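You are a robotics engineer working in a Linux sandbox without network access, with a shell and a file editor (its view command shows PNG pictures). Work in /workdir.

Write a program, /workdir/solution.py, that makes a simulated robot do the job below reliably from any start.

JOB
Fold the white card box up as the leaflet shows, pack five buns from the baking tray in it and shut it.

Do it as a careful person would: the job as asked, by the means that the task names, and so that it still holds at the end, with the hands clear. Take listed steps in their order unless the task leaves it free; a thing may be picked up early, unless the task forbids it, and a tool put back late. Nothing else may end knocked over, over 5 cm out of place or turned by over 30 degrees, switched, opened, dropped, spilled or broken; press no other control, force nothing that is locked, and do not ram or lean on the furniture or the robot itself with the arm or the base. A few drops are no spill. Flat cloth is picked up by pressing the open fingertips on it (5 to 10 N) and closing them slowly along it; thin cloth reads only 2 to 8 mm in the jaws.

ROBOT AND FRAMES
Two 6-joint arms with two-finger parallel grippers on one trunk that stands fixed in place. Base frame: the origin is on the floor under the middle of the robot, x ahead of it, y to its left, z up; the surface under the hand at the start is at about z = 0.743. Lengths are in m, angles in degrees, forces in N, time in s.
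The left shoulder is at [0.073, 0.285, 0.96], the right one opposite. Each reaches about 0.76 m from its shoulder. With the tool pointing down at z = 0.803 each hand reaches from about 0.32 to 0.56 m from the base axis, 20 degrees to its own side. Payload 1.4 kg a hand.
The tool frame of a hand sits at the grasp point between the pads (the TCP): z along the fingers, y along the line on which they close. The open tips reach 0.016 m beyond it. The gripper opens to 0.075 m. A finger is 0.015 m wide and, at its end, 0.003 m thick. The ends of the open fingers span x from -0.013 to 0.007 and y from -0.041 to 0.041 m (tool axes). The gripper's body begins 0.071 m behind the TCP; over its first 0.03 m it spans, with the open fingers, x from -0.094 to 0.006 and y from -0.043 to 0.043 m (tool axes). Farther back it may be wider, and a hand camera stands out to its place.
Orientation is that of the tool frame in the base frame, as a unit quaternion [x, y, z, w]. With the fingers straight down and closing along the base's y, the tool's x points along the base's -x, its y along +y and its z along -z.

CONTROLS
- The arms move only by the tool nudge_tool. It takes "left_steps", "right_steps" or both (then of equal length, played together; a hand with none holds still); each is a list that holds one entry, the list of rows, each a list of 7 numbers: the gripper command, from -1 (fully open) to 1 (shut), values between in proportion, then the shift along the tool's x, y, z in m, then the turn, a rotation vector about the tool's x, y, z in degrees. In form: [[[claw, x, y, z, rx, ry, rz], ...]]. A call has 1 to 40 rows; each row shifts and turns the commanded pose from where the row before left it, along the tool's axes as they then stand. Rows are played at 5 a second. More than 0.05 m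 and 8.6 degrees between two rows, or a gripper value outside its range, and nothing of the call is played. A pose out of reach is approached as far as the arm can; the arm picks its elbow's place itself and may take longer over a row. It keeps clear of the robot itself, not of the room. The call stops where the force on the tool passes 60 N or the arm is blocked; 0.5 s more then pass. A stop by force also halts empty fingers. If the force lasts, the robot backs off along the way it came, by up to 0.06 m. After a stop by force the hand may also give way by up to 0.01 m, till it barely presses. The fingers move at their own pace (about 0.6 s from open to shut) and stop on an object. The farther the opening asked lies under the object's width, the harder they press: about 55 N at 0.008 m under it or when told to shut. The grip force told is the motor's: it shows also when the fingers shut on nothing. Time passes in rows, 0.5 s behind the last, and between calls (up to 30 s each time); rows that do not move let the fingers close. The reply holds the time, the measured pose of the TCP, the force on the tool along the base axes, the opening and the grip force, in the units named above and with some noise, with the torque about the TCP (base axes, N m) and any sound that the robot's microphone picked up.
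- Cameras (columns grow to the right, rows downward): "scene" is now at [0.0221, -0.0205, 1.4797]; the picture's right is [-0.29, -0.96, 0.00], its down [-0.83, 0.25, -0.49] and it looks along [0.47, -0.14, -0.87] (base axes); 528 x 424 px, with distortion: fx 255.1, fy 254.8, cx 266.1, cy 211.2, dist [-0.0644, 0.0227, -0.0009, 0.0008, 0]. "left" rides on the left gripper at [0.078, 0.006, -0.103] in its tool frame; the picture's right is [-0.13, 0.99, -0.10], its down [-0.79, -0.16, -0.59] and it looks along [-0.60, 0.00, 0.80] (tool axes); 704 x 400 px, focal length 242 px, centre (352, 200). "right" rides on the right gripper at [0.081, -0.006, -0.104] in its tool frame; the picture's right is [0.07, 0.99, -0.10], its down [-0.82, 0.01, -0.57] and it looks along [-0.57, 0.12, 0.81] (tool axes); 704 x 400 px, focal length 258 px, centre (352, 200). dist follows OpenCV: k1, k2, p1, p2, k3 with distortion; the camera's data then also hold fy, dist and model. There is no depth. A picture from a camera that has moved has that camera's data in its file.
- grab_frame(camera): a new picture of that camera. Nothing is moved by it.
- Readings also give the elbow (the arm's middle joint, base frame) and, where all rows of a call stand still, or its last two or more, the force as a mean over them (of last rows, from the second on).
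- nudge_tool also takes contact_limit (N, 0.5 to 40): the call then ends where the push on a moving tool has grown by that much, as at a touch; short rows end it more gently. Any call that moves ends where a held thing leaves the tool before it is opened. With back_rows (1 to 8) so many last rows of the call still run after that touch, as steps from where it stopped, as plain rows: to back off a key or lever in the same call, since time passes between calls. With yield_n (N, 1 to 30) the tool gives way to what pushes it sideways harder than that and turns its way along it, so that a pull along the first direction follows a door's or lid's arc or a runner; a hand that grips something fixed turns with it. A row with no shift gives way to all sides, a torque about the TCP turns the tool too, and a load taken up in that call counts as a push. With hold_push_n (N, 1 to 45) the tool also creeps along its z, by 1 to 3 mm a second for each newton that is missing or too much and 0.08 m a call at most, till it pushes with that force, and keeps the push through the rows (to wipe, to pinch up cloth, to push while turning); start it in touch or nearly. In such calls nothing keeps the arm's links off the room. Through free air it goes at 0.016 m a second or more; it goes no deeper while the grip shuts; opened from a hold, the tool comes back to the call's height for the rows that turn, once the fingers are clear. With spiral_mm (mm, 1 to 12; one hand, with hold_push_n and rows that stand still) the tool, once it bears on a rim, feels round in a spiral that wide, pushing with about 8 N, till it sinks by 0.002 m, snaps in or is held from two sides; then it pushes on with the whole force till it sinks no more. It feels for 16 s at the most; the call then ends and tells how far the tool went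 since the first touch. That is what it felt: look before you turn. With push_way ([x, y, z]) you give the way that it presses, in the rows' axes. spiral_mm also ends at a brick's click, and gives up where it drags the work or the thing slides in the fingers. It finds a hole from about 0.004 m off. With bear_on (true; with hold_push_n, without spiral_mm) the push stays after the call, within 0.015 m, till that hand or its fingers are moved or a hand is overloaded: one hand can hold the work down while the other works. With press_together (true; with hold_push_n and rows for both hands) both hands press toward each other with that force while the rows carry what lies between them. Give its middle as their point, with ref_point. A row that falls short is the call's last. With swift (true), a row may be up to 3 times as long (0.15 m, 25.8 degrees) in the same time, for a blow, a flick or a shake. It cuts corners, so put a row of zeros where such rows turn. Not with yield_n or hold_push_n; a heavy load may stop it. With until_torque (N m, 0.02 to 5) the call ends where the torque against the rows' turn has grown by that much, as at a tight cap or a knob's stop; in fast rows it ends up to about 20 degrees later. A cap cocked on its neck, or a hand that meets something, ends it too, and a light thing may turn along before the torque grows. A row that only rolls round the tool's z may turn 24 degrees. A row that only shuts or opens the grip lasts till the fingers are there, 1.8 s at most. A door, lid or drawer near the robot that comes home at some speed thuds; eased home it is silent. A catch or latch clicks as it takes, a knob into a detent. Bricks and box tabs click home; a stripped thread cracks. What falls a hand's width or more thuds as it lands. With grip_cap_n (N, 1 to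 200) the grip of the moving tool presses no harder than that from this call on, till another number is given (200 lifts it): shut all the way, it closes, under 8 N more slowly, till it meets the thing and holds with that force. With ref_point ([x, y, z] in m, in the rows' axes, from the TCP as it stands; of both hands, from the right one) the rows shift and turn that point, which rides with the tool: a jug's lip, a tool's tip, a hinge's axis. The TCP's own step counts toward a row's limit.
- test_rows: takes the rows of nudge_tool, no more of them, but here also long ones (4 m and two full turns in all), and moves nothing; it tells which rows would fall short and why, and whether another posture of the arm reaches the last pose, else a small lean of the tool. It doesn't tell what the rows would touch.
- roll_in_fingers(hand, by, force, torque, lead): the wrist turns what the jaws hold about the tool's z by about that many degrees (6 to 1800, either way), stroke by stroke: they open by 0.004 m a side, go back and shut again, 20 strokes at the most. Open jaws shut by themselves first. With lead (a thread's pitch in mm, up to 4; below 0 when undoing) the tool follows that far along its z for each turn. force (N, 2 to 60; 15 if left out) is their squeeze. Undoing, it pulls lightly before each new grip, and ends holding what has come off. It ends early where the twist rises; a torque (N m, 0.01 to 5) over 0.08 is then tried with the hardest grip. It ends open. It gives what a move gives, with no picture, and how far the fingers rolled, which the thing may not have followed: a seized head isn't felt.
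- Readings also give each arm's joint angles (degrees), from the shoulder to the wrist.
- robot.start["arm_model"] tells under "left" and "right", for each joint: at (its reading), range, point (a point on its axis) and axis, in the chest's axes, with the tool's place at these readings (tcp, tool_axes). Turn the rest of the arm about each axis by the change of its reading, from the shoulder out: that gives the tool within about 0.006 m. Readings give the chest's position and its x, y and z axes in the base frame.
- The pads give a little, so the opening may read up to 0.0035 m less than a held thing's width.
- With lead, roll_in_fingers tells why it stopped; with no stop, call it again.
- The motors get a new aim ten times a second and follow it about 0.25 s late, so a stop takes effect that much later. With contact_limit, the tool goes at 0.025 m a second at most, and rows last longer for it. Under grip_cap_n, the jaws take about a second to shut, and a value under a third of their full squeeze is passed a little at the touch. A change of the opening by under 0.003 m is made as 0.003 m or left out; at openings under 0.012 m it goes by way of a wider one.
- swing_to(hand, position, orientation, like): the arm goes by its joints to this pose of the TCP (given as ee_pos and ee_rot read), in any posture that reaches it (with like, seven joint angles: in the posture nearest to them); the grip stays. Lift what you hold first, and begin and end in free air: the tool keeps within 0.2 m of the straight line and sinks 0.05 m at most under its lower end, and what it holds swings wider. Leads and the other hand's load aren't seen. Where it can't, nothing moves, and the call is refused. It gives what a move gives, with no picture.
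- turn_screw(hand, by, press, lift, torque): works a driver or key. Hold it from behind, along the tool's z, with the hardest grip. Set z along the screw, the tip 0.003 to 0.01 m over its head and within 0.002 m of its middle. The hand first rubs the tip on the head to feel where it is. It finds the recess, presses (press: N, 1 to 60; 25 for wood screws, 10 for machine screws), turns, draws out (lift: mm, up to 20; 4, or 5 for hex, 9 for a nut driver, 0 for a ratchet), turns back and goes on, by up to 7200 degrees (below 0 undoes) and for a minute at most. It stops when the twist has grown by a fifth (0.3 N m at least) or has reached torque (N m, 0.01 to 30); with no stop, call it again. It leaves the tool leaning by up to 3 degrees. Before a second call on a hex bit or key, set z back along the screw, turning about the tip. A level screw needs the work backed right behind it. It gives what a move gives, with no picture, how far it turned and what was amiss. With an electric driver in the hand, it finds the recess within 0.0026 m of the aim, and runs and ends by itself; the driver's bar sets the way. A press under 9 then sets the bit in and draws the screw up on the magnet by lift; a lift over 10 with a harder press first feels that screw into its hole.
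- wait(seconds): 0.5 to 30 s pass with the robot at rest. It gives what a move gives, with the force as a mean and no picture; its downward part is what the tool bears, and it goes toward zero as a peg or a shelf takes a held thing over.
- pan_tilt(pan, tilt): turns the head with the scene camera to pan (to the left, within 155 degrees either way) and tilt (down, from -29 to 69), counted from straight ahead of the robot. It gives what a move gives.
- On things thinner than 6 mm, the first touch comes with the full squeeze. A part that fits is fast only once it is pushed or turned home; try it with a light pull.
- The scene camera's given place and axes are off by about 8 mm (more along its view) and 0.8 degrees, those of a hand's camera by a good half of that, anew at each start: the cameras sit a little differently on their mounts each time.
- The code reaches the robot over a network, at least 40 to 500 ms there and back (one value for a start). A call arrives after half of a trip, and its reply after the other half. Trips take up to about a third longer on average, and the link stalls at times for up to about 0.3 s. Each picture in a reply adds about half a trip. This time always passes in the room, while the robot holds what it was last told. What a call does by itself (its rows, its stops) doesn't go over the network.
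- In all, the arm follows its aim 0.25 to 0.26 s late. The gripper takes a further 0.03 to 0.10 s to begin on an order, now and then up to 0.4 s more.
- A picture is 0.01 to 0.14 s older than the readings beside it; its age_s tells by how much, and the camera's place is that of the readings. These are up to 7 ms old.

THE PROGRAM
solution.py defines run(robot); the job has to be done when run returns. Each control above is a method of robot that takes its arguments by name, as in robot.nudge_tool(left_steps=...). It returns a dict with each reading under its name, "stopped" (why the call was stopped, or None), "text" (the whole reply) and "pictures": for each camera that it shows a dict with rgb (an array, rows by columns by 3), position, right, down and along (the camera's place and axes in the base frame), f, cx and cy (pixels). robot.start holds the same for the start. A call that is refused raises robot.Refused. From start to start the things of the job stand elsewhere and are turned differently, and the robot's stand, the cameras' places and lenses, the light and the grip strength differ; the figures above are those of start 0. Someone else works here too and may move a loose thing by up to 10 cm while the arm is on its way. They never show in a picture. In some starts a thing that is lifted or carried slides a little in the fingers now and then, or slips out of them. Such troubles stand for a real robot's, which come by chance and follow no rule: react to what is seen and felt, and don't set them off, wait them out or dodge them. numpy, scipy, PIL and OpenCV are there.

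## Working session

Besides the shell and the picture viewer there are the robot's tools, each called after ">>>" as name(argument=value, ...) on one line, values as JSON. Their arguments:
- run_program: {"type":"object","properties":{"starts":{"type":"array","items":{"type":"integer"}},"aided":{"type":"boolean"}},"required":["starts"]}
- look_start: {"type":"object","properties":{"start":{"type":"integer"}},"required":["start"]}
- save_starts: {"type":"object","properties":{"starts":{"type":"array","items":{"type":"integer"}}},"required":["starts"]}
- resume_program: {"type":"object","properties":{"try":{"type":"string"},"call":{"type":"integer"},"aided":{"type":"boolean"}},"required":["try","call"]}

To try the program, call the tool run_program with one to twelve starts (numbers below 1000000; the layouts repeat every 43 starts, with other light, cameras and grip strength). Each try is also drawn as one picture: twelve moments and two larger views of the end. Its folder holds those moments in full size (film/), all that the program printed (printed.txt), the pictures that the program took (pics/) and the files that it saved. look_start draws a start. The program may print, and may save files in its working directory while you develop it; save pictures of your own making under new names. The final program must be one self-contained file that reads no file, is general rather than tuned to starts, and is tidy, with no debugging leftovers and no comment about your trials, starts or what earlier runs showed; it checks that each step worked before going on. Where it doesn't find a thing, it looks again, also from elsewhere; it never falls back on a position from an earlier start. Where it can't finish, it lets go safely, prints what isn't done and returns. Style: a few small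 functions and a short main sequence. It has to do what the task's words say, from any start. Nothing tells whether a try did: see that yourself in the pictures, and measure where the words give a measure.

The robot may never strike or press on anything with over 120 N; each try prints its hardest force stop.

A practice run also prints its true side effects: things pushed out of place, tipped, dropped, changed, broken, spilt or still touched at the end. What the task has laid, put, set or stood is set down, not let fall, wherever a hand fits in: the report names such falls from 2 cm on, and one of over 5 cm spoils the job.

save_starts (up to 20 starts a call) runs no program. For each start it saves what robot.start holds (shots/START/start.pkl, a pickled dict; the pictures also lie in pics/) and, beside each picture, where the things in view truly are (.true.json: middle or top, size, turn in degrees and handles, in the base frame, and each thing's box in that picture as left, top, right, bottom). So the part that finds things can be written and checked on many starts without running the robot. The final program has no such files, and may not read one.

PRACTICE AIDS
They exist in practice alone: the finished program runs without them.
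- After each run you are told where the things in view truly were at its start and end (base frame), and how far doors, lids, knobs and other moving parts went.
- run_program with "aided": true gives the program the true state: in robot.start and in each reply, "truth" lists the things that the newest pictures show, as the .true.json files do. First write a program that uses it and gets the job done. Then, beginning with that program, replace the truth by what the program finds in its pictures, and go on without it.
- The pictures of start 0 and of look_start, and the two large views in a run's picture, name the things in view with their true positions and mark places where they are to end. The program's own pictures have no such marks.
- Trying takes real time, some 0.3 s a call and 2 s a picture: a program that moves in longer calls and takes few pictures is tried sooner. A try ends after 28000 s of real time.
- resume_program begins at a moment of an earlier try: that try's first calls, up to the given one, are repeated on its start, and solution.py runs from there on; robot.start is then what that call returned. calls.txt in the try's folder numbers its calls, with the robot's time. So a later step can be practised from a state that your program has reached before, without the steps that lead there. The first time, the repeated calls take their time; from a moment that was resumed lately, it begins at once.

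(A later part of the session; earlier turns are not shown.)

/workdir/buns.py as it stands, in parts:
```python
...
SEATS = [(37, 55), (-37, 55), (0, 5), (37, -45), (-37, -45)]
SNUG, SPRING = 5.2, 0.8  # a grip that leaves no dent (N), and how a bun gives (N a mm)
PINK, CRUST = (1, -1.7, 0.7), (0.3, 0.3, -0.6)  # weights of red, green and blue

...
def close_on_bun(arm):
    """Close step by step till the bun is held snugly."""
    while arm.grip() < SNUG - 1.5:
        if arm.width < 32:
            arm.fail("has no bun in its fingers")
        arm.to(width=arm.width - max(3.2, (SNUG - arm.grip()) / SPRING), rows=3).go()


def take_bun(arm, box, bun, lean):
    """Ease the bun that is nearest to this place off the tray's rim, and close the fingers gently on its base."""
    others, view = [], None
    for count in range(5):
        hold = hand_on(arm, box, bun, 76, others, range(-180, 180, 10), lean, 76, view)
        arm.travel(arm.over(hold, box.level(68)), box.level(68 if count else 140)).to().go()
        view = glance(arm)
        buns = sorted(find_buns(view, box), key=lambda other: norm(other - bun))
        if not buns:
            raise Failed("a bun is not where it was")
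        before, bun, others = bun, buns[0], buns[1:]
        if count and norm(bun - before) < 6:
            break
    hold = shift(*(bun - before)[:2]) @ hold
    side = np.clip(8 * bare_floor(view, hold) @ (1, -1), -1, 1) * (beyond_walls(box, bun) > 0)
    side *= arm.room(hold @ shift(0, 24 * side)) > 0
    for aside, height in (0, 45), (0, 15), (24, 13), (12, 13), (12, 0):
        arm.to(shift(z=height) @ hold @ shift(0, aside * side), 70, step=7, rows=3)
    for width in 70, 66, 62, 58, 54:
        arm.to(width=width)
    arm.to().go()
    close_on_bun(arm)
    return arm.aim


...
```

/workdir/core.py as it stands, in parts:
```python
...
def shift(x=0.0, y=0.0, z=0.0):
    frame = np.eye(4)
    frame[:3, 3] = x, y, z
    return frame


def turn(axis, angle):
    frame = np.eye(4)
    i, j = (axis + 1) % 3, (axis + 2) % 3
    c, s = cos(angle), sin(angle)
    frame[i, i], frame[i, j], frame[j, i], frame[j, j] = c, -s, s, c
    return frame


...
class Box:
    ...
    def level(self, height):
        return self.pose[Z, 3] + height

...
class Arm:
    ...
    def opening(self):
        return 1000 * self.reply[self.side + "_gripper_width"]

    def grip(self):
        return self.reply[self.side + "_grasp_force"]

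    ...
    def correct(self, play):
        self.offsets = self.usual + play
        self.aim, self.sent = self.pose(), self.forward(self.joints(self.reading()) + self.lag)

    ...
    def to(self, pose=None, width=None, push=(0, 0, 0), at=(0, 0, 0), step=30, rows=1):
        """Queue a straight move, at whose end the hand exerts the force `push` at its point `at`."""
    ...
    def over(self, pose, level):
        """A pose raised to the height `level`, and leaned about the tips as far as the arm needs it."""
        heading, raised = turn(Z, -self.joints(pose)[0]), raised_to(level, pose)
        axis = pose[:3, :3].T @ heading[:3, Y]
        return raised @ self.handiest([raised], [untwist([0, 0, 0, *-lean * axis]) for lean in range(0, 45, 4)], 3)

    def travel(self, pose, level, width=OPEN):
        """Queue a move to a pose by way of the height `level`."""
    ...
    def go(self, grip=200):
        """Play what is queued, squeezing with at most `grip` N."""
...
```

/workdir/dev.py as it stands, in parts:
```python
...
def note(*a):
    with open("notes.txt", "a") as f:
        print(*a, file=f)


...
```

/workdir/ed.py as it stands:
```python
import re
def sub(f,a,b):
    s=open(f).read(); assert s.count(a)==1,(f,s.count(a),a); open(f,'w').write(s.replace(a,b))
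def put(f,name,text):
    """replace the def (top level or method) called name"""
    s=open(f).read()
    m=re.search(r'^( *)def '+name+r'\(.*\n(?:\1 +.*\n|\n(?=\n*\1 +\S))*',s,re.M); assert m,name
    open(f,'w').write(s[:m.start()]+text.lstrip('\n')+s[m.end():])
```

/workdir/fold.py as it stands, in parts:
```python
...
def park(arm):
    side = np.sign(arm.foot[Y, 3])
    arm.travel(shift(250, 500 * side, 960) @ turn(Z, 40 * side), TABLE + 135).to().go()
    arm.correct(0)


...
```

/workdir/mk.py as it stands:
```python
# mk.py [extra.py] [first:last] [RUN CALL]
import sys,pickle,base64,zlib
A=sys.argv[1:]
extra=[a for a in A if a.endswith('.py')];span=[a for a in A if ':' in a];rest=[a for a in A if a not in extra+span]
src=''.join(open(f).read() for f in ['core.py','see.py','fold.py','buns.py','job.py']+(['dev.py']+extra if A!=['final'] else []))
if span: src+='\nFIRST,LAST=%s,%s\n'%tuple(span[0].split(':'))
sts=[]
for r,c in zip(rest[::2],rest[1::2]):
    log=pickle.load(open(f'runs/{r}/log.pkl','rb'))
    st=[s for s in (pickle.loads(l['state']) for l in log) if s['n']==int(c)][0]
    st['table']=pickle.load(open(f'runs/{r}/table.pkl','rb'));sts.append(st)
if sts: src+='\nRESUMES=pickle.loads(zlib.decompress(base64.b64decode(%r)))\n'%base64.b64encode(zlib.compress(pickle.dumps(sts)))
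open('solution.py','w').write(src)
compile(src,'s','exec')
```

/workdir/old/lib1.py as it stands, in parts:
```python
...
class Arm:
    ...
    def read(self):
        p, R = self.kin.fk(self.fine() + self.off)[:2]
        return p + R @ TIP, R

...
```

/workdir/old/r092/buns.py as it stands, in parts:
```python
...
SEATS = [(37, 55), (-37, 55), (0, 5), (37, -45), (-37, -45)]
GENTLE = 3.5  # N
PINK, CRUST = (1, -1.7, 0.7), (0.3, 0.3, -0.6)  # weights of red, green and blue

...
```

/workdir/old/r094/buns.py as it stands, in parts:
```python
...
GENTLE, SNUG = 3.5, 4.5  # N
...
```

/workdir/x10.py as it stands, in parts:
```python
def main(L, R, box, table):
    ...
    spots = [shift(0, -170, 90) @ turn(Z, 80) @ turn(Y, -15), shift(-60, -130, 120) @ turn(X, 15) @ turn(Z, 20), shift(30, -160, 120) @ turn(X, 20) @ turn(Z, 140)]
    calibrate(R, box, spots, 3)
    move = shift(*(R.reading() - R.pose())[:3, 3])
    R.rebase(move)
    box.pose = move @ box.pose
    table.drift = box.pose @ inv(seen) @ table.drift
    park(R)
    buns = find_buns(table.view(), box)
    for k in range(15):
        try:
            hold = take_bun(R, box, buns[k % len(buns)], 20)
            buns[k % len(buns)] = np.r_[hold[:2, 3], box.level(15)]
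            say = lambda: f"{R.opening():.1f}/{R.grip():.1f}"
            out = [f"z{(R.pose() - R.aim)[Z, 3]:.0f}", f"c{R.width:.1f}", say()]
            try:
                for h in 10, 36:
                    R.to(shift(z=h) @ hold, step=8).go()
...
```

>>> run_program(starts=[49,71,46,0], aided=true)

```text
start 49: the program ran to its end; ended at 259 s after 179 calls; force stops 0; side effects: concha is still touched; concha was dropped, not set down; concha was dropped, not set down; concha was dropped, not set down; concha was dropped, not set down; concha was dropped, not set down; picture: runs/102_start49/film.png
truly, at the start (base frame, m): white card box middle [0.484, 0.091, 0.738], turned 15.0 degrees; bun middle [0.4, -0.386, 0.753], turned -109.0 degrees; white card box inside top [0.484, 0.093, 0.739], turned 15.0 degrees; bun middle [0.476, -0.355, 0.753], turned 151.0 degrees; bun middle [0.412, -0.212, 0.753], turned -139.0 degrees; bun middle [0.408, -0.289, 0.753], turned 147.0 degrees; bun middle [0.337, -0.219, 0.753], turned 129.0 degrees; white card box left side middle [0.372, 0.061, 0.738], turned to 0.0 degrees (shut 90.0, open 0.0); white card box left front ear middle [0.404, -0.057, 0.738], turned to -0.0 degrees (shut 90.0, open 0.0); baking tray middle [0.413, -0.283, 0.741], turned -157.0 degrees; white card box left back ear middle [0.341, 0.177, 0.738], turned to 0.0 degrees (shut 90.0, open 0.0); white card box front wall middle [0.516, -0.026, 0.738], turned to -0.0 degrees (shut 90.0, open 0.0); white card box wall top middle [0.523, -0.053, 0.738], turned to -0.0 degrees (shut 90.0, open 0.0); white card box inner wall middle [0.531, -0.079, 0.738], turned to 0.0 degrees (shut 90.0, open 0.0); white card box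 back wall middle [0.452, 0.208, 0.738], turned to -0.0 degrees (shut 90.0, open 0.0); white card box left lid wing middle [0.319, 0.295, 0.738], turned to 0.0 degrees (shut 90.0, open 0.0)
truly, at the end (base frame, m): white card box middle [0.484, 0.091, 0.738], turned 15.0 degrees; bun middle [0.41, -0.267, 0.753], turned 118.0 degrees; white card box inside top [0.484, 0.093, 0.739], turned 15.0 degrees; bun middle [0.347, -0.247, 0.753], turned 125.0 degrees; bun middle [0.434, -0.213, 0.753], turned -143.0 degrees; bun middle [0.469, -0.329, 0.753], turned 166.0 degrees; bun middle [0.374, -0.35, 0.756], turned -81.0 degrees; baking tray middle [0.413, -0.284, 0.741], turned -157.0 degrees; white card box lid flap middle [0.393, 0.428, 0.738], turned to 0.0 degrees (shut 90.0, open 0.0); white card box left front ear middle [0.404, -0.057, 0.738], turned to -0.0 degrees (shut 90.0, open 0.0); white card box inner wall middle [0.531, -0.079, 0.738], turned to 0.0 degrees (shut 90.0, open 0.0); white card box left lid wing middle [0.319, 0.295, 0.738], turned to 0.0 degrees (shut 90.0, open 0.0); white card box wall top middle [0.523, -0.053, 0.738], turned to -0.0 degrees (shut 90.0, open 0.0); white card box lid middle [0.422, 0.32, 0.738], turned to 0.0 degrees (shut 90.0, open 0.0); white card box front wall middle [0.516, -0.026, 0.738], turned to -0.0 degrees (shut 90.0, open 0.0); white card box right lid wing middle [0.524, 0.351, 0.738], turned to 0.0 degrees (shut 90.0, open 0.0)
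truly, parts that move: white card box left side turns from 90 (shut) to 0 (open) degrees: 0 at the start, 0 to 0 on the way, 0 at the end; white card box left front ear turns from 90 (shut) to 0 (open) degrees: -0 at the start, -0 to -0 on the way, -0 at the end; white card box left back ear turns from 90 (shut) to 0 (open) degrees: 0 at the start, 0 to 0 on the way, 0 at the end; white card box front wall turns from 90 (shut) to 0 (open) degrees: -0 at the start, -0 to -0 on the way, -0 at the end; white card box wall top turns from 90 (shut) to 0 (open) degrees: -0 at the start, -0 to -0 on the way, -0 at the end; white card box inner wall turns from 90 (shut) to 0 (open) degrees: 0 at the start, 0 to 0 on the way, 0 at the end; white card box back wall turns from 90 (shut) to 0 (open) degrees: -0 at the start, -0 to -0 on the way, -0 at the end; white card box left lid wing turns from 90 (shut) to 0 (open) degrees: 0 at the start, 0 to 0 on the way, 0 at the end

start 71: the program ran to its end; ended at 261 s after 183 calls; force stops 0; side effects: concha broken; concha was dropped, not set down; concha was dropped, not set down; concha was dropped, not set down; concha was dropped, not set down; concha was dropped, not set down; picture: runs/102_start71/film.png
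truly, at the start (base frame, m): white card box middle [0.538, 0.15, 0.745], turned 36.0 degrees; bun middle [0.583, -0.141, 0.76], turned 67.0 degrees; white card box inside top [0.537, 0.151, 0.747], turned 36.0 degrees; bun middle [0.672, -0.111, 0.76], turned -2.0 degrees; bun middle [0.481, -0.098, 0.76], turned -98.0 degrees; bun middle [0.652, -0.204, 0.76], turned 14.0 degrees; bun middle [0.48, -0.166, 0.76], turned 115.0 degrees; white card box left back ear middle [0.373, 0.179, 0.745], turned to 0.0 degrees (shut 90.0, open 0.0); white card box left lid wing middle [0.31, 0.281, 0.745], turned to 0.0 degrees (shut 90.0, open 0.0); white card box left side middle [0.444, 0.081, 0.745], turned to 0.0 degrees (shut 90.0, open 0.0); white card box back wall middle [0.466, 0.248, 0.745], turned to -0.0 degrees (shut 90.0, open 0.0); white card box lid middle [0.398, 0.341, 0.745], turned to -0.0 degrees (shut 90.0, open 0.0); white card box left front ear middle [0.516, -0.017, 0.745], turned to -0.0 degrees (shut 90.0, open 0.0); white card box lid flap middle [0.332, 0.431, 0.745], turned to -0.0 degrees (shut 90.0, open 0.0); white card box front wall middle [0.609, 0.052, 0.745], turned to -0.0 degrees (shut 90.0, open 0.0)
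truly, at the end (base frame, m): white card box middle [0.538, 0.15, 0.745], turned 36.0 degrees; bun middle [0.573, -0.173, 0.76], turned 56.0 degrees; white card box inside top [0.537, 0.151, 0.747], turned 36.0 degrees; bun middle [0.671, -0.203, 0.76], turned -13.0 degrees; bun middle [0.627, -0.114, 0.76], turned -33.0 degrees; bun middle [0.495, -0.185, 0.76], turned 113.0 degrees; bun middle [0.508, -0.115, 0.76], turned -98.0 degrees; baking tray middle [0.576, -0.144, 0.749], turned 85.0 degrees; white card box left front ear middle [0.516, -0.017, 0.745], turned to -0.0 degrees (shut 90.0, open 0.0); white card box inner wall middle [0.642, 0.007, 0.745], turned to 0.0 degrees (shut 90.0, open 0.0); white card box wall top middle [0.626, 0.029, 0.745], turned to -0.0 degrees (shut 90.0, open 0.0); white card box front wall middle [0.609, 0.052, 0.745], turned to -0.0 degrees (shut 90.0, open 0.0); white card box left side middle [0.444, 0.081, 0.745], turned to 0.0 degrees (shut 90.0, open 0.0); white card box lid flap middle [0.332, 0.431, 0.745], turned to -0.0 degrees (shut 90.0, open 0.0); white card box lid middle [0.398, 0.341, 0.745], turned to -0.0 degrees (shut 90.0, open 0.0); white card box left lid wing middle [0.31, 0.281, 0.745], turned to 0.0 degrees (shut 90.0, open 0.0)
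truly, parts that move: white card box left back ear turns from 90 (shut) to 0 (open) degrees: 0 at the start, 0 to 0 on the way, 0 at the end; white card box left lid wing turns from 90 (shut) to 0 (open) degrees: 0 at the start, 0 to 0 on the way, 0 at the end; white card box left side turns from 90 (shut) to 0 (open) degrees: 0 at the start, 0 to 0 on the way, 0 at the end; white card box back wall turns from 90 (shut) to 0 (open) degrees: -0 at the start, -0 to -0 on the way, -0 at the end; white card box lid turns from 90 (shut) to 0 (open) degrees: -0 at the start, -0 to -0 on the way, -0 at the end; white card box left front ear turns from 90 (shut) to 0 (open) degrees: -0 at the start, -0 to -0 on the way, -0 at the end; white card box lid flap turns from 90 (shut) to 0 (open) degrees: -0 at the start, -0 to -0 on the way, -0 at the end; white card box front wall turns from 90 (shut) to 0 (open) degrees: -0 at the start, -0 to -0 on the way, -0 at the end

start 46: the program ran to its end; ended at 325 s after 204 calls; force stops 0; side effects: concha broken; concha broken; concha broken; concha broken; concha is still touched; concha was dropped, not set down; picture: runs/102_start46/film.png
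truly, at the start (base frame, m): white card box middle [0.416, 0.175, 0.737], turned -8.0 degrees; bun middle [0.55, -0.149, 0.752], turned -165.0 degrees; white card box inside top [0.416, 0.177, 0.739], turned -8.0 degrees; bun middle [0.525, -0.237, 0.752], turned -57.0 degrees; bun middle [0.385, -0.113, 0.752], turned 35.0 degrees; bun middle [0.375, -0.187, 0.752], turned -66.0 degrees; bun middle [0.455, -0.175, 0.752], turned -95.0 degrees; baking tray middle [0.468, -0.169, 0.741], turned 68.0 degrees; white card box left front ear middle [0.284, 0.071, 0.737], turned to -0.0 degrees (shut 90.0, open 0.0); white card box inner wall middle [0.391, 0.001, 0.737], turned to 0.0 degrees (shut 90.0, open 0.0); white card box wall top middle [0.395, 0.028, 0.737], turned to -0.0 degrees (shut 90.0, open 0.0); white card box front wall middle [0.399, 0.055, 0.737], turned to -0.0 degrees (shut 90.0, open 0.0); white card box left side middle [0.301, 0.192, 0.737], turned to 0.0 degrees (shut 90.0, open 0.0); white card box right front ear middle [0.514, 0.038, 0.737], turned to -0.0 degrees (shut 90.0, open 0.0); white card box left back ear middle [0.318, 0.311, 0.737], turned to 0.0 degrees (shut 90.0, open 0.0); white card box right side middle [0.531, 0.159, 0.737], turned to 0.0 degrees (shut 90.0, open 0.0)
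truly, at the end (base frame, m): white card box middle [0.416, 0.175, 0.737], turned -8.0 degrees; bun middle [0.38, -0.157, 0.752], turned -48.0 degrees; white card box inside top [0.416, 0.177, 0.739], turned -8.0 degrees; bun middle [0.468, -0.18, 0.752], turned -90.0 degrees; bun middle [0.523, -0.226, 0.752], turned -50.0 degrees; bun middle [0.56, -0.174, 0.752], turned -153.0 degrees; bun middle [0.434, -0.121, 0.752], turned 29.0 degrees; baking tray middle [0.469, -0.168, 0.741], turned 68.0 degrees; white card box right front ear middle [0.514, 0.038, 0.737], turned to -0.0 degrees (shut 90.0, open 0.0); white card box inner wall middle [0.391, 0.001, 0.737], turned to 0.0 degrees (shut 90.0, open 0.0); white card box wall top middle [0.395, 0.028, 0.737], turned to -0.0 degrees (shut 90.0, open 0.0); white card box left lid wing middle [0.345, 0.429, 0.737], turned to 0.0 degrees (shut 90.0, open 0.0); white card box front wall middle [0.399, 0.055, 0.737], turned to -0.0 degrees (shut 90.0, open 0.0); white card box left back ear middle [0.318, 0.311, 0.737], turned to 0.0 degrees (shut 90.0, open 0.0); white card box lid flap middle [0.465, 0.521, 0.737], turned to 0.0 degrees (shut 90.0, open 0.0); white card box lid middle [0.45, 0.41, 0.737], turned to 0.0 degrees (shut 90.0, open 0.0)
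truly, parts that move: white card box left front ear turns from 90 (shut) to 0 (open) degrees: -0 at the start, -0 to -0 on the way, -0 at the end; white card box inner wall turns from 90 (shut) to 0 (open) degrees: 0 at the start, 0 to 0 on the way, 0 at the end; white card box wall top turns from 90 (shut) to 0 (open) degrees: -0 at the start, -0 to -0 on the way, -0 at the end; white card box front wall turns from 90 (shut) to 0 (open) degrees: -0 at the start, -0 to -0 on the way, -0 at the end; white card box left side turns from 90 (shut) to 0 (open) degrees: 0 at the start, 0 to 0 on the way, 0 at the end; white card box right front ear turns from 90 (shut) to 0 (open) degrees: -0 at the start, -0 to -0 on the way, -0 at the end; white card box left back ear turns from 90 (shut) to 0 (open) degrees: 0 at the start, 0 to 0 on the way, 0 at the end; white card box right side turns from 90 (shut) to 0 (open) degrees: 0 at the start, 0 to 0 on the way, 0 at the end

start 0: the program ran to its end; ended at 363 s after 222 calls; force stops 0; side effects: concha broken; bun tray is still touched; concha is still touched; concha was dropped, not set down; concha was dropped, not set down; concha was dropped, not set down; picture: runs/102_start0/film.png
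truly, at the start (base frame, m): white card box middle [0.449, 0.038, 0.744], turned -4.0 degrees; bun middle [0.418, -0.237, 0.759], turned -158.0 degrees; white card box inside top [0.449, 0.04, 0.746], turned -4.0 degrees; bun middle [0.327, -0.416, 0.759], turned 102.0 degrees; bun middle [0.479, -0.296, 0.759], turned 156.0 degrees; bun middle [0.349, -0.343, 0.759], turned -112.0 degrees; bun middle [0.258, -0.351, 0.759], turned -38.0 degrees; baking tray middle [0.371, -0.322, 0.748], turned 125.0 degrees; white card box left side middle [0.333, 0.045, 0.744], turned to 0.0 degrees (shut 90.0, open 0.0); white card box left front ear middle [0.326, -0.077, 0.744], turned to -0.0 degrees (shut 90.0, open 0.0); white card box left back ear middle [0.341, 0.166, 0.744], turned to 0.0 degrees (shut 90.0, open 0.0); white card box front wall middle [0.442, -0.083, 0.744], turned to -0.0 degrees (shut 90.0, open 0.0); white card box wall top middle [0.44, -0.111, 0.744], turned to -0.0 degrees (shut 90.0, open 0.0); white card box inner wall middle [0.438, -0.138, 0.744], turned to 0.0 degrees (shut 90.0, open 0.0); white card box back wall middle [0.457, 0.159, 0.744], turned to -0.0 degrees (shut 90.0, open 0.0); white card box right side middle [0.565, 0.031, 0.744], turned to 0.0 degrees (shut 90.0, open 0.0)
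truly, at the end (base frame, m): white card box middle [0.449, 0.038, 0.744], turned -4.0 degrees; bun middle [0.35, -0.392, 0.759], turned 93.0 degrees; white card box inside top [0.449, 0.04, 0.746], turned -4.0 degrees; bun middle [0.411, -0.263, 0.759], turned -154.0 degrees; bun middle [0.347, -0.337, 0.759], turned -111.0 degrees; bun middle [0.296, -0.359, 0.759], turned -23.0 degrees; bun middle [0.456, -0.323, 0.759], turned 156.0 degrees; baking tray middle [0.371, -0.324, 0.748], turned 125.0 degrees; white card box inner wall middle [0.438, -0.138, 0.744], turned to 0.0 degrees (shut 90.0, open 0.0); white card box wall top middle [0.44, -0.111, 0.744], turned to -0.0 degrees (shut 90.0, open 0.0); white card box front wall middle [0.442, -0.083, 0.744], turned to -0.0 degrees (shut 90.0, open 0.0); white card box right front ear middle [0.557, -0.091, 0.744], turned to -0.0 degrees (shut 90.0, open 0.0); white card box left front ear middle [0.326, -0.077, 0.744], turned to -0.0 degrees (shut 90.0, open 0.0); white card box left lid wing middle [0.358, 0.285, 0.744], turned to 0.0 degrees (shut 90.0, open 0.0); white card box lid flap middle [0.471, 0.386, 0.744], turned to 0.0 degrees (shut 90.0, open 0.0); white card box right side middle [0.565, 0.031, 0.744], turned to 0.0 degrees (shut 90.0, open 0.0)
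truly, parts that move: white card box left side turns from 90 (shut) to 0 (open) degrees: 0 at the start, 0 to 0 on the way, 0 at the end; white card box left front ear turns from 90 (shut) to 0 (open) degrees: -0 at the start, -0 to -0 on the way, -0 at the end; white card box left back ear turns from 90 (shut) to 0 (open) degrees: 0 at the start, 0 to 0 on the way, 0 at the end; white card box front wall turns from 90 (shut) to 0 (open) degrees: -0 at the start, -0 to -0 on the way, -0 at the end; white card box wall top turns from 90 (shut) to 0 (open) degrees: -0 at the start, -0 to -0 on the way, -0 at the end; white card box inner wall turns from 90 (shut) to 0 (open) degrees: 0 at the start, 0 to 0 on the way, 0 at the end; white card box back wall turns from 90 (shut) to 0 (open) degrees: -0 at the start, -0 to -0 on the way, -0 at the end; white card box right side turns from 90 (shut) to 0 (open) degrees: 0 at the start, 0 to 0 on the way, 0 at the end
```

```bash
cd /workdir; for d in runs/102_start{0,46}; do echo $d; grep -E '@@' $d/notes.txt | cut -c1-110 | head -9; done; grep -B12 '@@ 1 ' runs/102_start49/notes.txt | grep -v buns| cut -c1-200;  grep -B12 '@@ 0 ' runs/102_start46/notes.txt | grep -v buns| cut -c1-200
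```

```text
runs/102_start0
@@ 0 z1 c37.9 38.6/4.2 38.6/5.3 38.6/5.3 38.6/4.6 38.6/5.1 38.6/4.8
@@ 1 the right arm lost its hold
@@ 2 the right arm lost its hold
@@ 3 the right arm lost its hold
@@ 4 z2 c41.1 41.3/21.2 LOST 41.3/0.8 the right arm lost its hold
@@ 5 the right arm lost its hold
@@ 6 the right arm lost its hold
@@ 7 the right arm lost its hold
@@ 8 z-2 c47.5 47.9/4.3 47.9/0.6 LOST 41.3/2.8 the right arm lost its hold
runs/102_start46
@@ 0 the right arm lost its hold
@@ 1 the right arm lost its hold
@@ 2 the right arm lost its hold
@@ 3 the right arm lost its hold
@@ 4 the right arm lost its hold
@@ 5 the right arm lost its hold
@@ 6 the right arm lost its hold
@@ 7 the right arm lost its hold
@@ 8 z1 c47.5 39.1/6.5 47.3/0.8 LOST 38.8/1.0 the right arm lost its hold
26 49s r [-151 -360    4] err [ 2 -2  2  0 -1  0] w 53.6/54 |
28 51s r [-150 -360    4] err [ 3 -2  2  0  0  0] w 47.9/48 |
30 52s r [-151 -361    4] err [ 3 -2  2  0  0  0] w 43.0/43 | stopped in row 3 (right hand): the held thing left the tool; the commanded pose is now the measured one
  ?? fail right lost its hold ['take_bun', 'take_bun', 'close_on_bun', 'go']
@@ 0 the right arm lost its hold
32 57s r [-224 -258   69] err [0 1 1 0 0 0] w 75.0/75 | heard: thud
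35 59s r [-215 -272   68] err [ 0 -1  0  0  0  0] w 75.0/75 |
38 65s r [-213 -281    4] err [0 2 2 0 0 0] w 53.8/54 |
40 67s r [-213 -281    4] err [1 2 2 0 0 0] w 46.1/48 | stopped in row 3 (right hand): the held thing left the tool; the commanded pose is now the measured one
  ?? fail right lost its hold ['take_bun', 'take_bun', 'close_on_bun', 'go']
@@ 1 the right arm lost its hold
14 27s r [  56 -154  122] err [3 0 2 0 0 0] w 75.1/75 |
    calibrate 0.86 pose err [-7.1 -7.2  4.9  0.9] off [-0.1 -0.1 -0.1  2.9 -2.6  2.2]
17 39s r [ -74 -697  217] err [ 0 -1  0  0  0  0] w 75.1/75 |
20 44s r [   6 -291   66] err [-1  0 -2  0  0  0] w 75.1/75 |
23 48s r [  10 -291   68] err [3 0 0 0 0 0] w 75.1/75 |
26 55s r [  22 -294    2] err [3 0 0 0 0 0] w 54.4/54 |
28 57s r [  21 -294    2] err [ 2 -1  0  0  0  0] w 49.3/49 |
30 59s r [  21 -294    2] err [ 2  0  0  0 -1  0] w 42.8/45 | stopped in row 3 (right hand): the held thing left the tool; the commanded pose is now the measured one
  ?? fail right lost its hold ['take_bun', 'take_bun', 'close_on_bun', 'go']
@@ 0 the right arm lost its hold
```

```bash
cd /workdir && grep -n 'SNUG\|GENTLE' old/r094/buns.py; python3 hb.py 094 092 | awk '{print $1,$2,$4,$6,$7,$8}' | sed 's/([-0-9,]*)t[0-9]*//g' | awk '{split($4,a,"g");split($6,b,"g"); if (a[1]!=b[1]) print}' | head -50
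```

```text
6:GENTLE, SNUG = 3.5, 4.5  # N
85:    arm.to(rows=2).to(width=0, rows=12).go(GENTLE)
97:        arm.to(shift(z=10) @ hold, step=4).to(rows=4).go(SNUG)
101:            approach(arm, box, box.pose @ shift(0, 0 if inside else -90 - seat[Y], rise) @ down, rise, 0, SNUG)
103:        arm.travel(shift(z=rise) @ hold, box.level(rise), 0).go(SNUG)
105:        arm.to(hold, step=7).to(rows=2).go(SNUG)
106:    arm.to(width=max(55, arm.opening() + 10), rows=4).to(arm.aim @ shift(z=30), step=8).go(SNUG)
094_43 1274 s48 w41.6g3.2 w41.6g3.3 w24.8g0.0
094_43 1433 s48 w38.5g6.0 w36.7g7.0 w36.7g7.0
094_44 1146 s48 w43.4g2.6 w39.1g7.7 w39.1g8.3
094_47 1065 s46 w40.6g2.9 w40.6g2.8 w36.8g6.3
094_47 1131 s46 w40.0g4.5 w40.0g3.9 w40.3g4.6
094_47 1175 s46 w40.6g2.3 w37.1g6.5 w37.1g6.8
094_47 1195 s46 w40.6g2.2 w40.0g3.0 w40.0g2.9
094_49 1182 s51 w46.7g2.6 w46.7g2.7 w28.1g0.1
094_49 1215 s51 w38.9g5.1 w16.2g0.1 
094_57 1357 s49 w46.4g2.6 w41.5g7.7 w41.5g7.7
094_57 1418 s49 w44.9g2.2 w42.0g6.1 w42.0g5.2
094_57 1454 s49 w37.2g5.0 w22.2g5.1 
094_57 1471 s49 w40.8g1.5 w15.3g0.0 
094_71 1175 s53 w37.2g5.6 w17.4g0.3 
094_71 1190 s53 w38.9g2.3 w16.1g0.0 
094_71 1227 s53 w47.9g2.8 w44.2g6.2 w44.2g5.5
094_71 1332 s53 w47.3g3.3 w47.3g3.3 w43.8g6.8
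094_71 1363 s53 w45.6g3.8 w45.6g3.5 w17.8g0.0
094_71 1396 s53 w48.6g2.1 w45.1g4.7 w45.1g5.0
094_71 1424 s53 w47.7g2.6 w47.3g2.5 w47.3g2.6
094_71 1471 s53 w50.3g2.5 w44.2g6.0 w44.2g5.4
094_71 1499 s53 w47.1g3.1 w43.7g5.7 w43.7g6.2
092_0 1287 s48 w40.3g4.1 w31.7g0.0 LEFT
092_0 1390 s48 w37.6g2.6 w21.1g0.0 LEFT
092_0 1408 s48 w34.0g3.9  
092_0 1421 s48 w40.3g4.3 w39.9g3.7 w39.9g4.0
092_2 1222 s51 w44.1g4.9 w40.8g6.3 w40.8g7.0
092_20 168 s49 w30.2g0.0  
092_20 1018 s49 w43.9g3.9 w43.8g3.5 w43.8g3.8
092_20 1058 s49 w43.9g4.3 w42.0g7.0 w42.0g6.8
```

```bash
cd /workdir && python3 - <<'E'
from ed import *
sub('buns.py','SNUG, SPRING = 5.2, 0.8  # a grip that leaves no dent (N), and how a bun gives (N a mm)\n','GENTLE = 3.5  # N\n')
put('buns.py','close_on_bun','')
s=open('buns.py').read().replace('\n\n\n\n\ndef take_bun','\n\n\ndef take_bun');open('buns.py','w').write(s)
sub('buns.py','''    for width in 70, 66, 62, 58, 54:
        arm.to(width=width)
    arm.to().go()
    close_on_bun(arm)
    return arm.aim''','''    arm.to(rows=2).to(width=0, rows=13).go(GENTLE)
    return arm.aim''')
s=open('x10.py').read()
s=s[:s.index('    for k in range(15)')]+'''    for k in range(24):
        try:
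            if k % 6 == 0 or lost:
                hold = take_bun(R, box, buns[k // 6], 20)
            else:
                R.to(width=0, rows=13).go(GENTLE)
            lost = False
            say = lambda: f"{R.opening():.1f}/{R.grip():.1f}"
            out = ["AB"[k % 2], say()]
            w, cap = [(0, 1.5), (R.opening() - 0.7, GENTLE)][k % 2]
            try:
                R.to(width=w, rows=2).go(cap)
                out.append(say())
                for h in 10, 36, 36:
                    R.to(shift(z=h) @ hold, step=8).go(cap)
                    out.append(say())
                there = R.over(shift(400, -30, box.level(38)) @ turn(Z, 70) @ turn(Y, -20), 0)
                R.travel(there, box.level(38), R.width).go(cap)
                R.correct(0)
                out.append(say())
                R.travel(shift(z=36) @ hold, box.level(38), R.width).go(cap)
                out.append(say())
                if R.grip() > 1:
                    R.to(hold, step=8).to(rows=2).go(cap)
                else:
                    lost = True
            except Failed as e:
                out.append(f"LOST {say()}")
                lost = True
            note("@@", k, *out)
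            R.to(width=62 + k % 5, rows=4).go(GENTLE)
        except Failed as e:
            note("@@", k, e)
            lost = True
    park(R)
'''
open('x10.py','w').write(s)
E
python3 mk.py x10.py
```

```text
(no output)
```

>>> run_program(starts=[49,71,46,0], aided=true)

```text
start 49: the program ran to its end; ended at 566 s after 479 calls; force stops 0; side effects: concha broken; bun was let fall 3 cm into its place; picture: runs/103_start49/film.png
truly, at the start (base frame, m): white card box middle [0.484, 0.091, 0.738], turned 15.0 degrees; bun middle [0.4, -0.386, 0.753], turned -109.0 degrees; white card box inside top [0.484, 0.093, 0.739], turned 15.0 degrees; bun middle [0.476, -0.355, 0.753], turned 151.0 degrees; bun middle [0.412, -0.212, 0.753], turned -139.0 degrees; bun middle [0.408, -0.289, 0.753], turned 147.0 degrees; bun middle [0.337, -0.219, 0.753], turned 129.0 degrees; white card box left side middle [0.372, 0.061, 0.738], turned to 0.0 degrees (shut 90.0, open 0.0); white card box left front ear middle [0.404, -0.057, 0.738], turned to -0.0 degrees (shut 90.0, open 0.0); baking tray middle [0.413, -0.283, 0.741], turned -157.0 degrees; white card box left back ear middle [0.341, 0.177, 0.738], turned to 0.0 degrees (shut 90.0, open 0.0); white card box front wall middle [0.516, -0.026, 0.738], turned to -0.0 degrees (shut 90.0, open 0.0); white card box wall top middle [0.523, -0.053, 0.738], turned to -0.0 degrees (shut 90.0, open 0.0); white card box inner wall middle [0.531, -0.079, 0.738], turned to 0.0 degrees (shut 90.0, open 0.0); white card box back wall middle [0.452, 0.208, 0.738], turned to -0.0 degrees (shut 90.0, open 0.0); white card box left lid wing middle [0.319, 0.295, 0.738], turned to 0.0 degrees (shut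 90.0, open 0.0)
truly, at the end (base frame, m): white card box middle [0.484, 0.091, 0.738], turned 15.0 degrees; bun middle [0.411, -0.293, 0.753], turned 155.0 degrees; bun middle [0.34, -0.23, 0.753], turned 138.0 degrees; bun middle [0.415, -0.219, 0.753], turned -141.0 degrees; bun middle [0.471, -0.258, 0.756], turned 173.0 degrees; bun middle [0.398, -0.376, 0.753], turned -111.0 degrees; white card box lid flap middle [0.393, 0.428, 0.738], turned to 0.0 degrees (shut 90.0, open 0.0); white card box left lid wing middle [0.319, 0.295, 0.738], turned to 0.0 degrees (shut 90.0, open 0.0); white card box lid middle [0.422, 0.32, 0.738], turned to 0.0 degrees (shut 90.0, open 0.0); baking tray middle [0.413, -0.273, 0.741], turned -158.0 degrees; white card box right lid wing middle [0.524, 0.351, 0.738], turned to 0.0 degrees (shut 90.0, open 0.0); white card box left back ear middle [0.341, 0.177, 0.738], turned to 0.0 degrees (shut 90.0, open 0.0); white card box back wall middle [0.452, 0.208, 0.738], turned to -0.0 degrees (shut 90.0, open 0.0)
truly, parts that move: white card box left side turns from 90 (shut) to 0 (open) degrees: 0 at the start, 0 to 0 on the way, 0 at the end; white card box left front ear turns from 90 (shut) to 0 (open) degrees: -0 at the start, -0 to -0 on the way, -0 at the end; white card box left back ear turns from 90 (shut) to 0 (open) degrees: 0 at the start, 0 to 0 on the way, 0 at the end; white card box front wall turns from 90 (shut) to 0 (open) degrees: -0 at the start, -0 to -0 on the way, -0 at the end; white card box wall top turns from 90 (shut) to 0 (open) degrees: -0 at the start, -0 to -0 on the way, -0 at the end; white card box inner wall turns from 90 (shut) to 0 (open) degrees: 0 at the start, 0 to 0 on the way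, 0 at the end; white card box back wall turns from 90 (shut) to 0 (open) degrees: -0 at the start, -0 to -0 on the way, -0 at the end; white card box left lid wing turns from 90 (shut) to 0 (open) degrees: 0 at the start, 0 to 0 on the way, 0 at the end

start 71: the program ran to its end; ended at 521 s after 480 calls; force stops 0; side effects: none; picture: runs/103_start71/film.png
truly, at the start (base frame, m): white card box middle [0.538, 0.15, 0.745], turned 36.0 degrees; bun middle [0.583, -0.141, 0.76], turned 67.0 degrees; white card box inside top [0.537, 0.151, 0.747], turned 36.0 degrees; bun middle [0.672, -0.111, 0.76], turned -2.0 degrees; bun middle [0.481, -0.098, 0.76], turned -98.0 degrees; bun middle [0.652, -0.204, 0.76], turned 14.0 degrees; bun middle [0.48, -0.166, 0.76], turned 115.0 degrees; white card box left back ear middle [0.373, 0.179, 0.745], turned to 0.0 degrees (shut 90.0, open 0.0); white card box left lid wing middle [0.31, 0.281, 0.745], turned to 0.0 degrees (shut 90.0, open 0.0); white card box left side middle [0.444, 0.081, 0.745], turned to 0.0 degrees (shut 90.0, open 0.0); white card box back wall middle [0.466, 0.248, 0.745], turned to -0.0 degrees (shut 90.0, open 0.0); white card box lid middle [0.398, 0.341, 0.745], turned to -0.0 degrees (shut 90.0, open 0.0); white card box left front ear middle [0.516, -0.017, 0.745], turned to -0.0 degrees (shut 90.0, open 0.0); white card box lid flap middle [0.332, 0.431, 0.745], turned to -0.0 degrees (shut 90.0, open 0.0); white card box front wall middle [0.609, 0.052, 0.745], turned to -0.0 degrees (shut 90.0, open 0.0)
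truly, at the end (base frame, m): white card box middle [0.538, 0.15, 0.745], turned 36.0 degrees; bun middle [0.59, -0.153, 0.76], turned 58.0 degrees; white card box inside top [0.537, 0.151, 0.747], turned 36.0 degrees; bun middle [0.497, -0.179, 0.76], turned 108.0 degrees; bun middle [0.498, -0.104, 0.76], turned -98.0 degrees; bun middle [0.657, -0.209, 0.76], turned 13.0 degrees; white card box lid flap middle [0.332, 0.431, 0.745], turned to -0.0 degrees (shut 90.0, open 0.0); white card box lid middle [0.398, 0.341, 0.745], turned to -0.0 degrees (shut 90.0, open 0.0); white card box left lid wing middle [0.31, 0.281, 0.745], turned to 0.0 degrees (shut 90.0, open 0.0); white card box right lid wing middle [0.481, 0.407, 0.745], turned to 0.0 degrees (shut 90.0, open 0.0); white card box back wall middle [0.466, 0.248, 0.745], turned to -0.0 degrees (shut 90.0, open 0.0); white card box left back ear middle [0.373, 0.179, 0.745], turned to 0.0 degrees (shut 90.0, open 0.0)
truly, parts that move: white card box left back ear turns from 90 (shut) to 0 (open) degrees: 0 at the start, 0 to 0 on the way, 0 at the end; white card box left lid wing turns from 90 (shut) to 0 (open) degrees: 0 at the start, 0 to 0 on the way, 0 at the end; white card box left side turns from 90 (shut) to 0 (open) degrees: 0 at the start, 0 to 0 on the way, 0 at the end; white card box back wall turns from 90 (shut) to 0 (open) degrees: -0 at the start, -0 to -0 on the way, -0 at the end; white card box lid turns from 90 (shut) to 0 (open) degrees: -0 at the start, -0 to -0 on the way, -0 at the end; white card box left front ear turns from 90 (shut) to 0 (open) degrees: -0 at the start, -0 to -0 on the way, -0 at the end; white card box lid flap turns from 90 (shut) to 0 (open) degrees: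 -0 at the start, -0 to -0 on the way, -0 at the end; white card box front wall turns from 90 (shut) to 0 (open) degrees: -0 at the start, -0 to -0 on the way, -0 at the end

start 46: the program ran to its end; ended at 635 s after 478 calls; force stops 0; side effects: none; picture: runs/103_start46/film.png
truly, at the start (base frame, m): white card box middle [0.416, 0.175, 0.737], turned -8.0 degrees; bun middle [0.55, -0.149, 0.752], turned -165.0 degrees; white card box inside top [0.416, 0.177, 0.739], turned -8.0 degrees; bun middle [0.525, -0.237, 0.752], turned -57.0 degrees; bun middle [0.385, -0.113, 0.752], turned 35.0 degrees; bun middle [0.375, -0.187, 0.752], turned -66.0 degrees; bun middle [0.455, -0.175, 0.752], turned -95.0 degrees; baking tray middle [0.468, -0.169, 0.741], turned 68.0 degrees; white card box left front ear middle [0.284, 0.071, 0.737], turned to -0.0 degrees (shut 90.0, open 0.0); white card box inner wall middle [0.391, 0.001, 0.737], turned to 0.0 degrees (shut 90.0, open 0.0); white card box wall top middle [0.395, 0.028, 0.737], turned to -0.0 degrees (shut 90.0, open 0.0); white card box front wall middle [0.399, 0.055, 0.737], turned to -0.0 degrees (shut 90.0, open 0.0); white card box left side middle [0.301, 0.192, 0.737], turned to 0.0 degrees (shut 90.0, open 0.0); white card box right front ear middle [0.514, 0.038, 0.737], turned to -0.0 degrees (shut 90.0, open 0.0); white card box left back ear middle [0.318, 0.311, 0.737], turned to 0.0 degrees (shut 90.0, open 0.0); white card box right side middle [0.531, 0.159, 0.737], turned to 0.0 degrees (shut 90.0, open 0.0)
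truly, at the end (base frame, m): white card box middle [0.416, 0.175, 0.737], turned -8.0 degrees; bun middle [0.412, -0.148, 0.752], turned 20.0 degrees; white card box inside top [0.416, 0.177, 0.739], turned -8.0 degrees; bun middle [0.404, -0.212, 0.752], turned -75.0 degrees; bun middle [0.479, -0.19, 0.752], turned -81.0 degrees; bun middle [0.549, -0.247, 0.752], turned -51.0 degrees; white card box left lid wing middle [0.345, 0.429, 0.737], turned to 0.0 degrees (shut 90.0, open 0.0); white card box left back ear middle [0.318, 0.311, 0.737], turned to 0.0 degrees (shut 90.0, open 0.0); white card box lid flap middle [0.465, 0.521, 0.737], turned to 0.0 degrees (shut 90.0, open 0.0); white card box lid middle [0.45, 0.41, 0.737], turned to 0.0 degrees (shut 90.0, open 0.0); white card box back wall middle [0.433, 0.296, 0.737], turned to -0.0 degrees (shut 90.0, open 0.0); white card box left side middle [0.301, 0.192, 0.737], turned to 0.0 degrees (shut 90.0, open 0.0); white card box right lid wing middle [0.555, 0.399, 0.737], turned to 0.0 degrees (shut 90.0, open 0.0); white card box right back ear middle [0.548, 0.279, 0.737], turned to 0.0 degrees (shut 90.0, open 0.0)
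truly, parts that move: white card box left front ear turns from 90 (shut) to 0 (open) degrees: -0 at the start, -0 to -0 on the way, -0 at the end; white card box inner wall turns from 90 (shut) to 0 (open) degrees: 0 at the start, 0 to 0 on the way, 0 at the end; white card box wall top turns from 90 (shut) to 0 (open) degrees: -0 at the start, -0 to -0 on the way, -0 at the end; white card box front wall turns from 90 (shut) to 0 (open) degrees: -0 at the start, -0 to -0 on the way, -0 at the end; white card box left side turns from 90 (shut) to 0 (open) degrees: 0 at the start, 0 to 0 on the way, 0 at the end; white card box right front ear turns from 90 (shut) to 0 (open) degrees: -0 at the start, -0 to -0 on the way, -0 at the end; white card box left back ear turns from 90 (shut) to 0 (open) degrees: 0 at the start, 0 to 0 on the way, 0 at the end; white card box right side turns from 90 (shut) to 0 (open) degrees: 0 at the start, 0 to 0 on the way, 0 at the end

start 0: the program ran to its end; ended at 663 s after 472 calls; force stops 0; side effects: bun was let fall 2 cm into its place; bun was let fall 2 cm into its place; picture: runs/103_start0/film.png
truly, at the start (base frame, m): white card box middle [0.449, 0.038, 0.744], turned -4.0 degrees; bun middle [0.418, -0.237, 0.759], turned -158.0 degrees; white card box inside top [0.449, 0.04, 0.746], turned -4.0 degrees; bun middle [0.327, -0.416, 0.759], turned 102.0 degrees; bun middle [0.479, -0.296, 0.759], turned 156.0 degrees; bun middle [0.349, -0.343, 0.759], turned -112.0 degrees; bun middle [0.258, -0.351, 0.759], turned -38.0 degrees; baking tray middle [0.371, -0.322, 0.748], turned 125.0 degrees; white card box left side middle [0.333, 0.045, 0.744], turned to 0.0 degrees (shut 90.0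, open 0.0); white card box left front ear middle [0.326, -0.077, 0.744], turned to -0.0 degrees (shut 90.0, open 0.0); white card box left back ear middle [0.341, 0.166, 0.744], turned to 0.0 degrees (shut 90.0, open 0.0); white card box front wall middle [0.442, -0.083, 0.744], turned to -0.0 degrees (shut 90.0, open 0.0); white card box wall top middle [0.44, -0.111, 0.744], turned to -0.0 degrees (shut 90.0, open 0.0); white card box inner wall middle [0.438, -0.138, 0.744], turned to 0.0 degrees (shut 90.0, open 0.0); white card box back wall middle [0.457, 0.159, 0.744], turned to -0.0 degrees (shut 90.0, open 0.0); white card box right side middle [0.565, 0.031, 0.744], turned to 0.0 degrees (shut 90.0, open 0.0)
truly, at the end (base frame, m): white card box middle [0.452, 0.062, 0.745], turned -3.0 degrees; bun middle [0.378, -0.233, 0.759], turned 66.0 degrees; white card box inside top [0.452, 0.064, 0.746], turned -3.0 degrees; bun middle [0.29, -0.323, 0.759], turned -33.0 degrees; bun middle [0.432, -0.236, 0.759], turned -160.0 degrees; bun middle [0.369, -0.326, 0.759], turned -124.0 degrees; bun middle [0.501, -0.264, 0.759], turned 158.0 degrees; white card box left lid wing middle [0.357, 0.307, 0.744], turned to 0.0 degrees (shut 90.0, open 0.0); white card box lid flap middle [0.468, 0.41, 0.744], turned to -0.0 degrees (shut 90.0, open 0.0); baking tray middle [0.397, -0.284, 0.748], turned 126.0 degrees; white card box lid middle [0.463, 0.299, 0.744], turned to 0.0 degrees (shut 90.0, open 0.0); white card box left back ear middle [0.341, 0.188, 0.745], turned to 0.0 degrees (shut 90.0, open 0.0); white card box right lid wing middle [0.569, 0.297, 0.744], turned to 0.0 degrees (shut 90.0, open 0.0); white card box back wall middle [0.457, 0.183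, 0.745], turned to -0.0 degrees (shut 90.0, open 0.0)
truly, parts that move: white card box left side turns from 90 (shut) to 0 (open) degrees: 0 at the start, 0 to 0 on the way, -0 at the end; white card box left front ear turns from 90 (shut) to 0 (open) degrees: -0 at the start, -0 to -0 on the way, 0 at the end; white card box left back ear turns from 90 (shut) to 0 (open) degrees: 0 at the start, 0 to 0 on the way, 0 at the end; white card box front wall turns from 90 (shut) to 0 (open) degrees: -0 at the start, -0 to -0 on the way, 0 at the end; white card box wall top turns from 90 (shut) to 0 (open) degrees: -0 at the start, -0 to -0 on the way, -0 at the end; white card box inner wall turns from 90 (shut) to 0 (open) degrees: 0 at the start, 0 to 0 on the way, -0 at the end; white card box back wall turns from 90 (shut) to 0 (open) degrees: -0 at the start, -0 to -0 on the way, -0 at the end; white card box right side turns from 90 (shut) to 0 (open) degrees: 0 at the start, 0 to 0 on the way, 0 at the end
```

```bash
cd /workdir; cat > cyc.py <<'E'
import sys,glob
for d in sorted(glob.glob(f'runs/{sys.argv[1]}*')):
    print(d[5:],end=': ')
    for l in open(d+'/notes.txt'):
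        if not l.startswith('@@'): continue
        p=l.split();v=[tuple(map(float,x.split('/'))) for x in p if '/' in x]
        if not v: print('\n  ',l.strip());continue
        if max(a for a,b in v)-min(a for a,b in v)<0.7 and 'LOST' not in l: print(f"{p[2]}{v[0][0]}/{sum(b for a,b in v)/len(v):.1f}",end=' ')
        else: print('\n  ',l.strip()[3:])
    print()
E
python3 cyc.py 103
```

```text
103_start0: A41.6/2.6 B40.9/2.9 A44.6/1.8 B38.9/4.3 A39.9/3.4 
   5 B 45.2/2.6 45.2/2.7 45.2/2.6 45.2/2.0 45.2/2.4 LOST 44.6/1.5
A39.3/3.8 B39.6/3.7 A39.3/4.1 B41.3/2.3 A38.9/4.3 
   11 B 42.2/2.7 42.2/2.3 42.2/3.1 42.2/2.8 42.2/1.9 42.2/2.4 LOST 41.6/1.8
A39.9/4.2 B41.6/2.3 A41.3/2.3 B41.3/2.5 A41.3/2.5 B38.6/4.7 A40.3/4.6 B40.3/4.3 A41.3/3.6 B39.9/4.5 A40.9/3.2 B38.3/4.8 
103_start46: A44.5/3.9 B42.5/3.9 A42.8/3.9 B41.1/4.7 A44.2/2.4 B40.8/5.0 A43.2/3.3 B41.1/5.3 A42.2/3.8 B43.9/2.4 A40.5/5.3 B40.5/5.5 A41.8/4.6 B42.8/2.9 A43.9/2.6 B42.5/3.7 A42.2/4.2 B42.8/3.5 A44.2/3.9 B43.9/4.2 A44.5/3.8 B43.9/4.4 A44.5/3.8 B45.6/3.1 
103_start49: A47.7/2.5 B46.7/3.0 A47.5/2.6 B48.0/2.3 A46.9/2.9 B43.5/5.9 A47.2/2.2 B43.0/5.8 A45.6/2.6 B45.9/2.4 A43.8/4.3 B46.2/2.3 
   12 A 45.0/3.8 45.0/2.6 45.0/2.9 41.9/5.4 38.7/12.9 38.0/5.4 38.0/6.1

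   13 B 43.5/2.0 43.5/2.0 LOST 43.1/3.0
A42.8/3.0 B43.5/2.7 A43.2/2.5 B40.5/5.3 A47.4/2.5 B47.4/2.7 A48.3/2.5 
   21 B 47.3/3.2 47.3/2.9 47.3/3.2 47.3/3.3 47.3/2.2 LOST 47.5/0.0
A46.5/2.5 B45.6/2.8 
103_start71: A45.6/5.3 B48.4/2.6 A48.4/2.5 B45.6/4.0 A46.8/3.2 B47.4/2.5 A49.9/2.5 B47.3/4.3 A49.6/2.7 B49.5/2.7 A48.8/3.1 B49.6/2.4 A49.5/2.5 B47.9/3.5 A47.9/3.6 B47.3/4.2 
   16 A 43.9/6.8 44.5/5.4 44.9/5.5 44.9/5.5 44.9/5.3 49.0/1.7 49.0/1.7
B47.9/2.5 A46.9/4.6 B49.8/2.2 A47.3/4.5 B44.1/6.9 A48.0/2.8 B45.4/4.8 
```

```bash
cd /workdir && cat > tray.py <<'E'
import pickle,sys,glob,numpy as np
for p in sys.argv[1:]:
  for d in sorted(glob.glob(f'runs/{p}*')):
    log=pickle.load(open(d+'/log.pkl','rb'));prev=None;out=[]
    for i,l in enumerate(log):
        if l['call']=='test_rows':continue
        for t in l.get('truth',[]):
            if t['name']=='baking tray':
                c=np.array(t['centre'])*1000
                if prev is not None and np.linalg.norm(c-prev)>2.5: out.append(f"{j+1}-{i+1}:{np.round(c-prev).astype(int)}")
                prev=c;j=i
    print(d[5:],*out)
E
python3 tray.py 103 101_start0 101_start46 101_start57 094; grep -n '@@' runs/103_start0/notes.txt | head -12 | cut -c1-20 | tr '\n' ' '
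```

```text
103_start0 58-60:[3 1 0] 94-96:[7 4 0] 112-114:[6 2 0] 186-188:[ 4 -1  0] 222-224:[-4  1  0] 262-264:[1 6 0] 280-282:[1 4 0] 316-318:[1 5 0] 334-336:[2 6 0] 352-354:[ 2 10  0] 430-432:[0 3 0]
103_start46 40-42:[ 4 -1  0] 94-96:[ 6 -2  0] 130-132:[3 0 0] 172-174:[ 5 -3  0] 226-228:[ 4 -2  0] 244-246:[ 5 -3  0] 286-288:[ 1 -5  0] 340-342:[ 1 -5  0]
103_start49 190-192:[0 4 0] 226-228:[0 3 0]
103_start71 438-440:[ 5 -1  0]
101_start0 62-64:[ 1 -3  0] 108-110:[3 1 0] 220-222:[ 4 -4  0] 264-266:[-3 -5  0] 308-310:[ 4 -2  0] 330-332:[ 5 -5  0] 360-362:[2 2 0] 372-374:[ 4 -2  0] 404-406:[0 3 0] 418-420:[ 0 -6  0] 426-428:[3 2 0] 438-440:[3 0 0]
101_start46
101_start57 258-260:[ 3 -3  0] 350-352:[ 2 -2  0]
094_start43
094_start44
094_start46
094_start47
094_start48
094_start49
094_start52
094_start57 1458-1460:[1 3 0]
094_start63
094_start70
094_start71 1349-1351:[ 4 -1  0]
094_start80
23:@@ 0 A 41.6/2.0 4 33:@@ 1 B 40.9/2.8 4 43:@@ 2 A 44.6/2.5 4 53:@@ 3 B 38.9/4.3 3 63:@@ 4 A 39.9/3.4 3 72:@@ 5 B 45.2/2.6 4 87:@@ 6 A 39.3/3.8 3 97:@@ 7 B 39.6/3.7 3 107:@@ 8 A 39.3/4.0  117:@@ 9 B 41.3/2.3  127:@@ 10 A 38.9/4.1 137:@@ 11 B 42.2/2.7 
```

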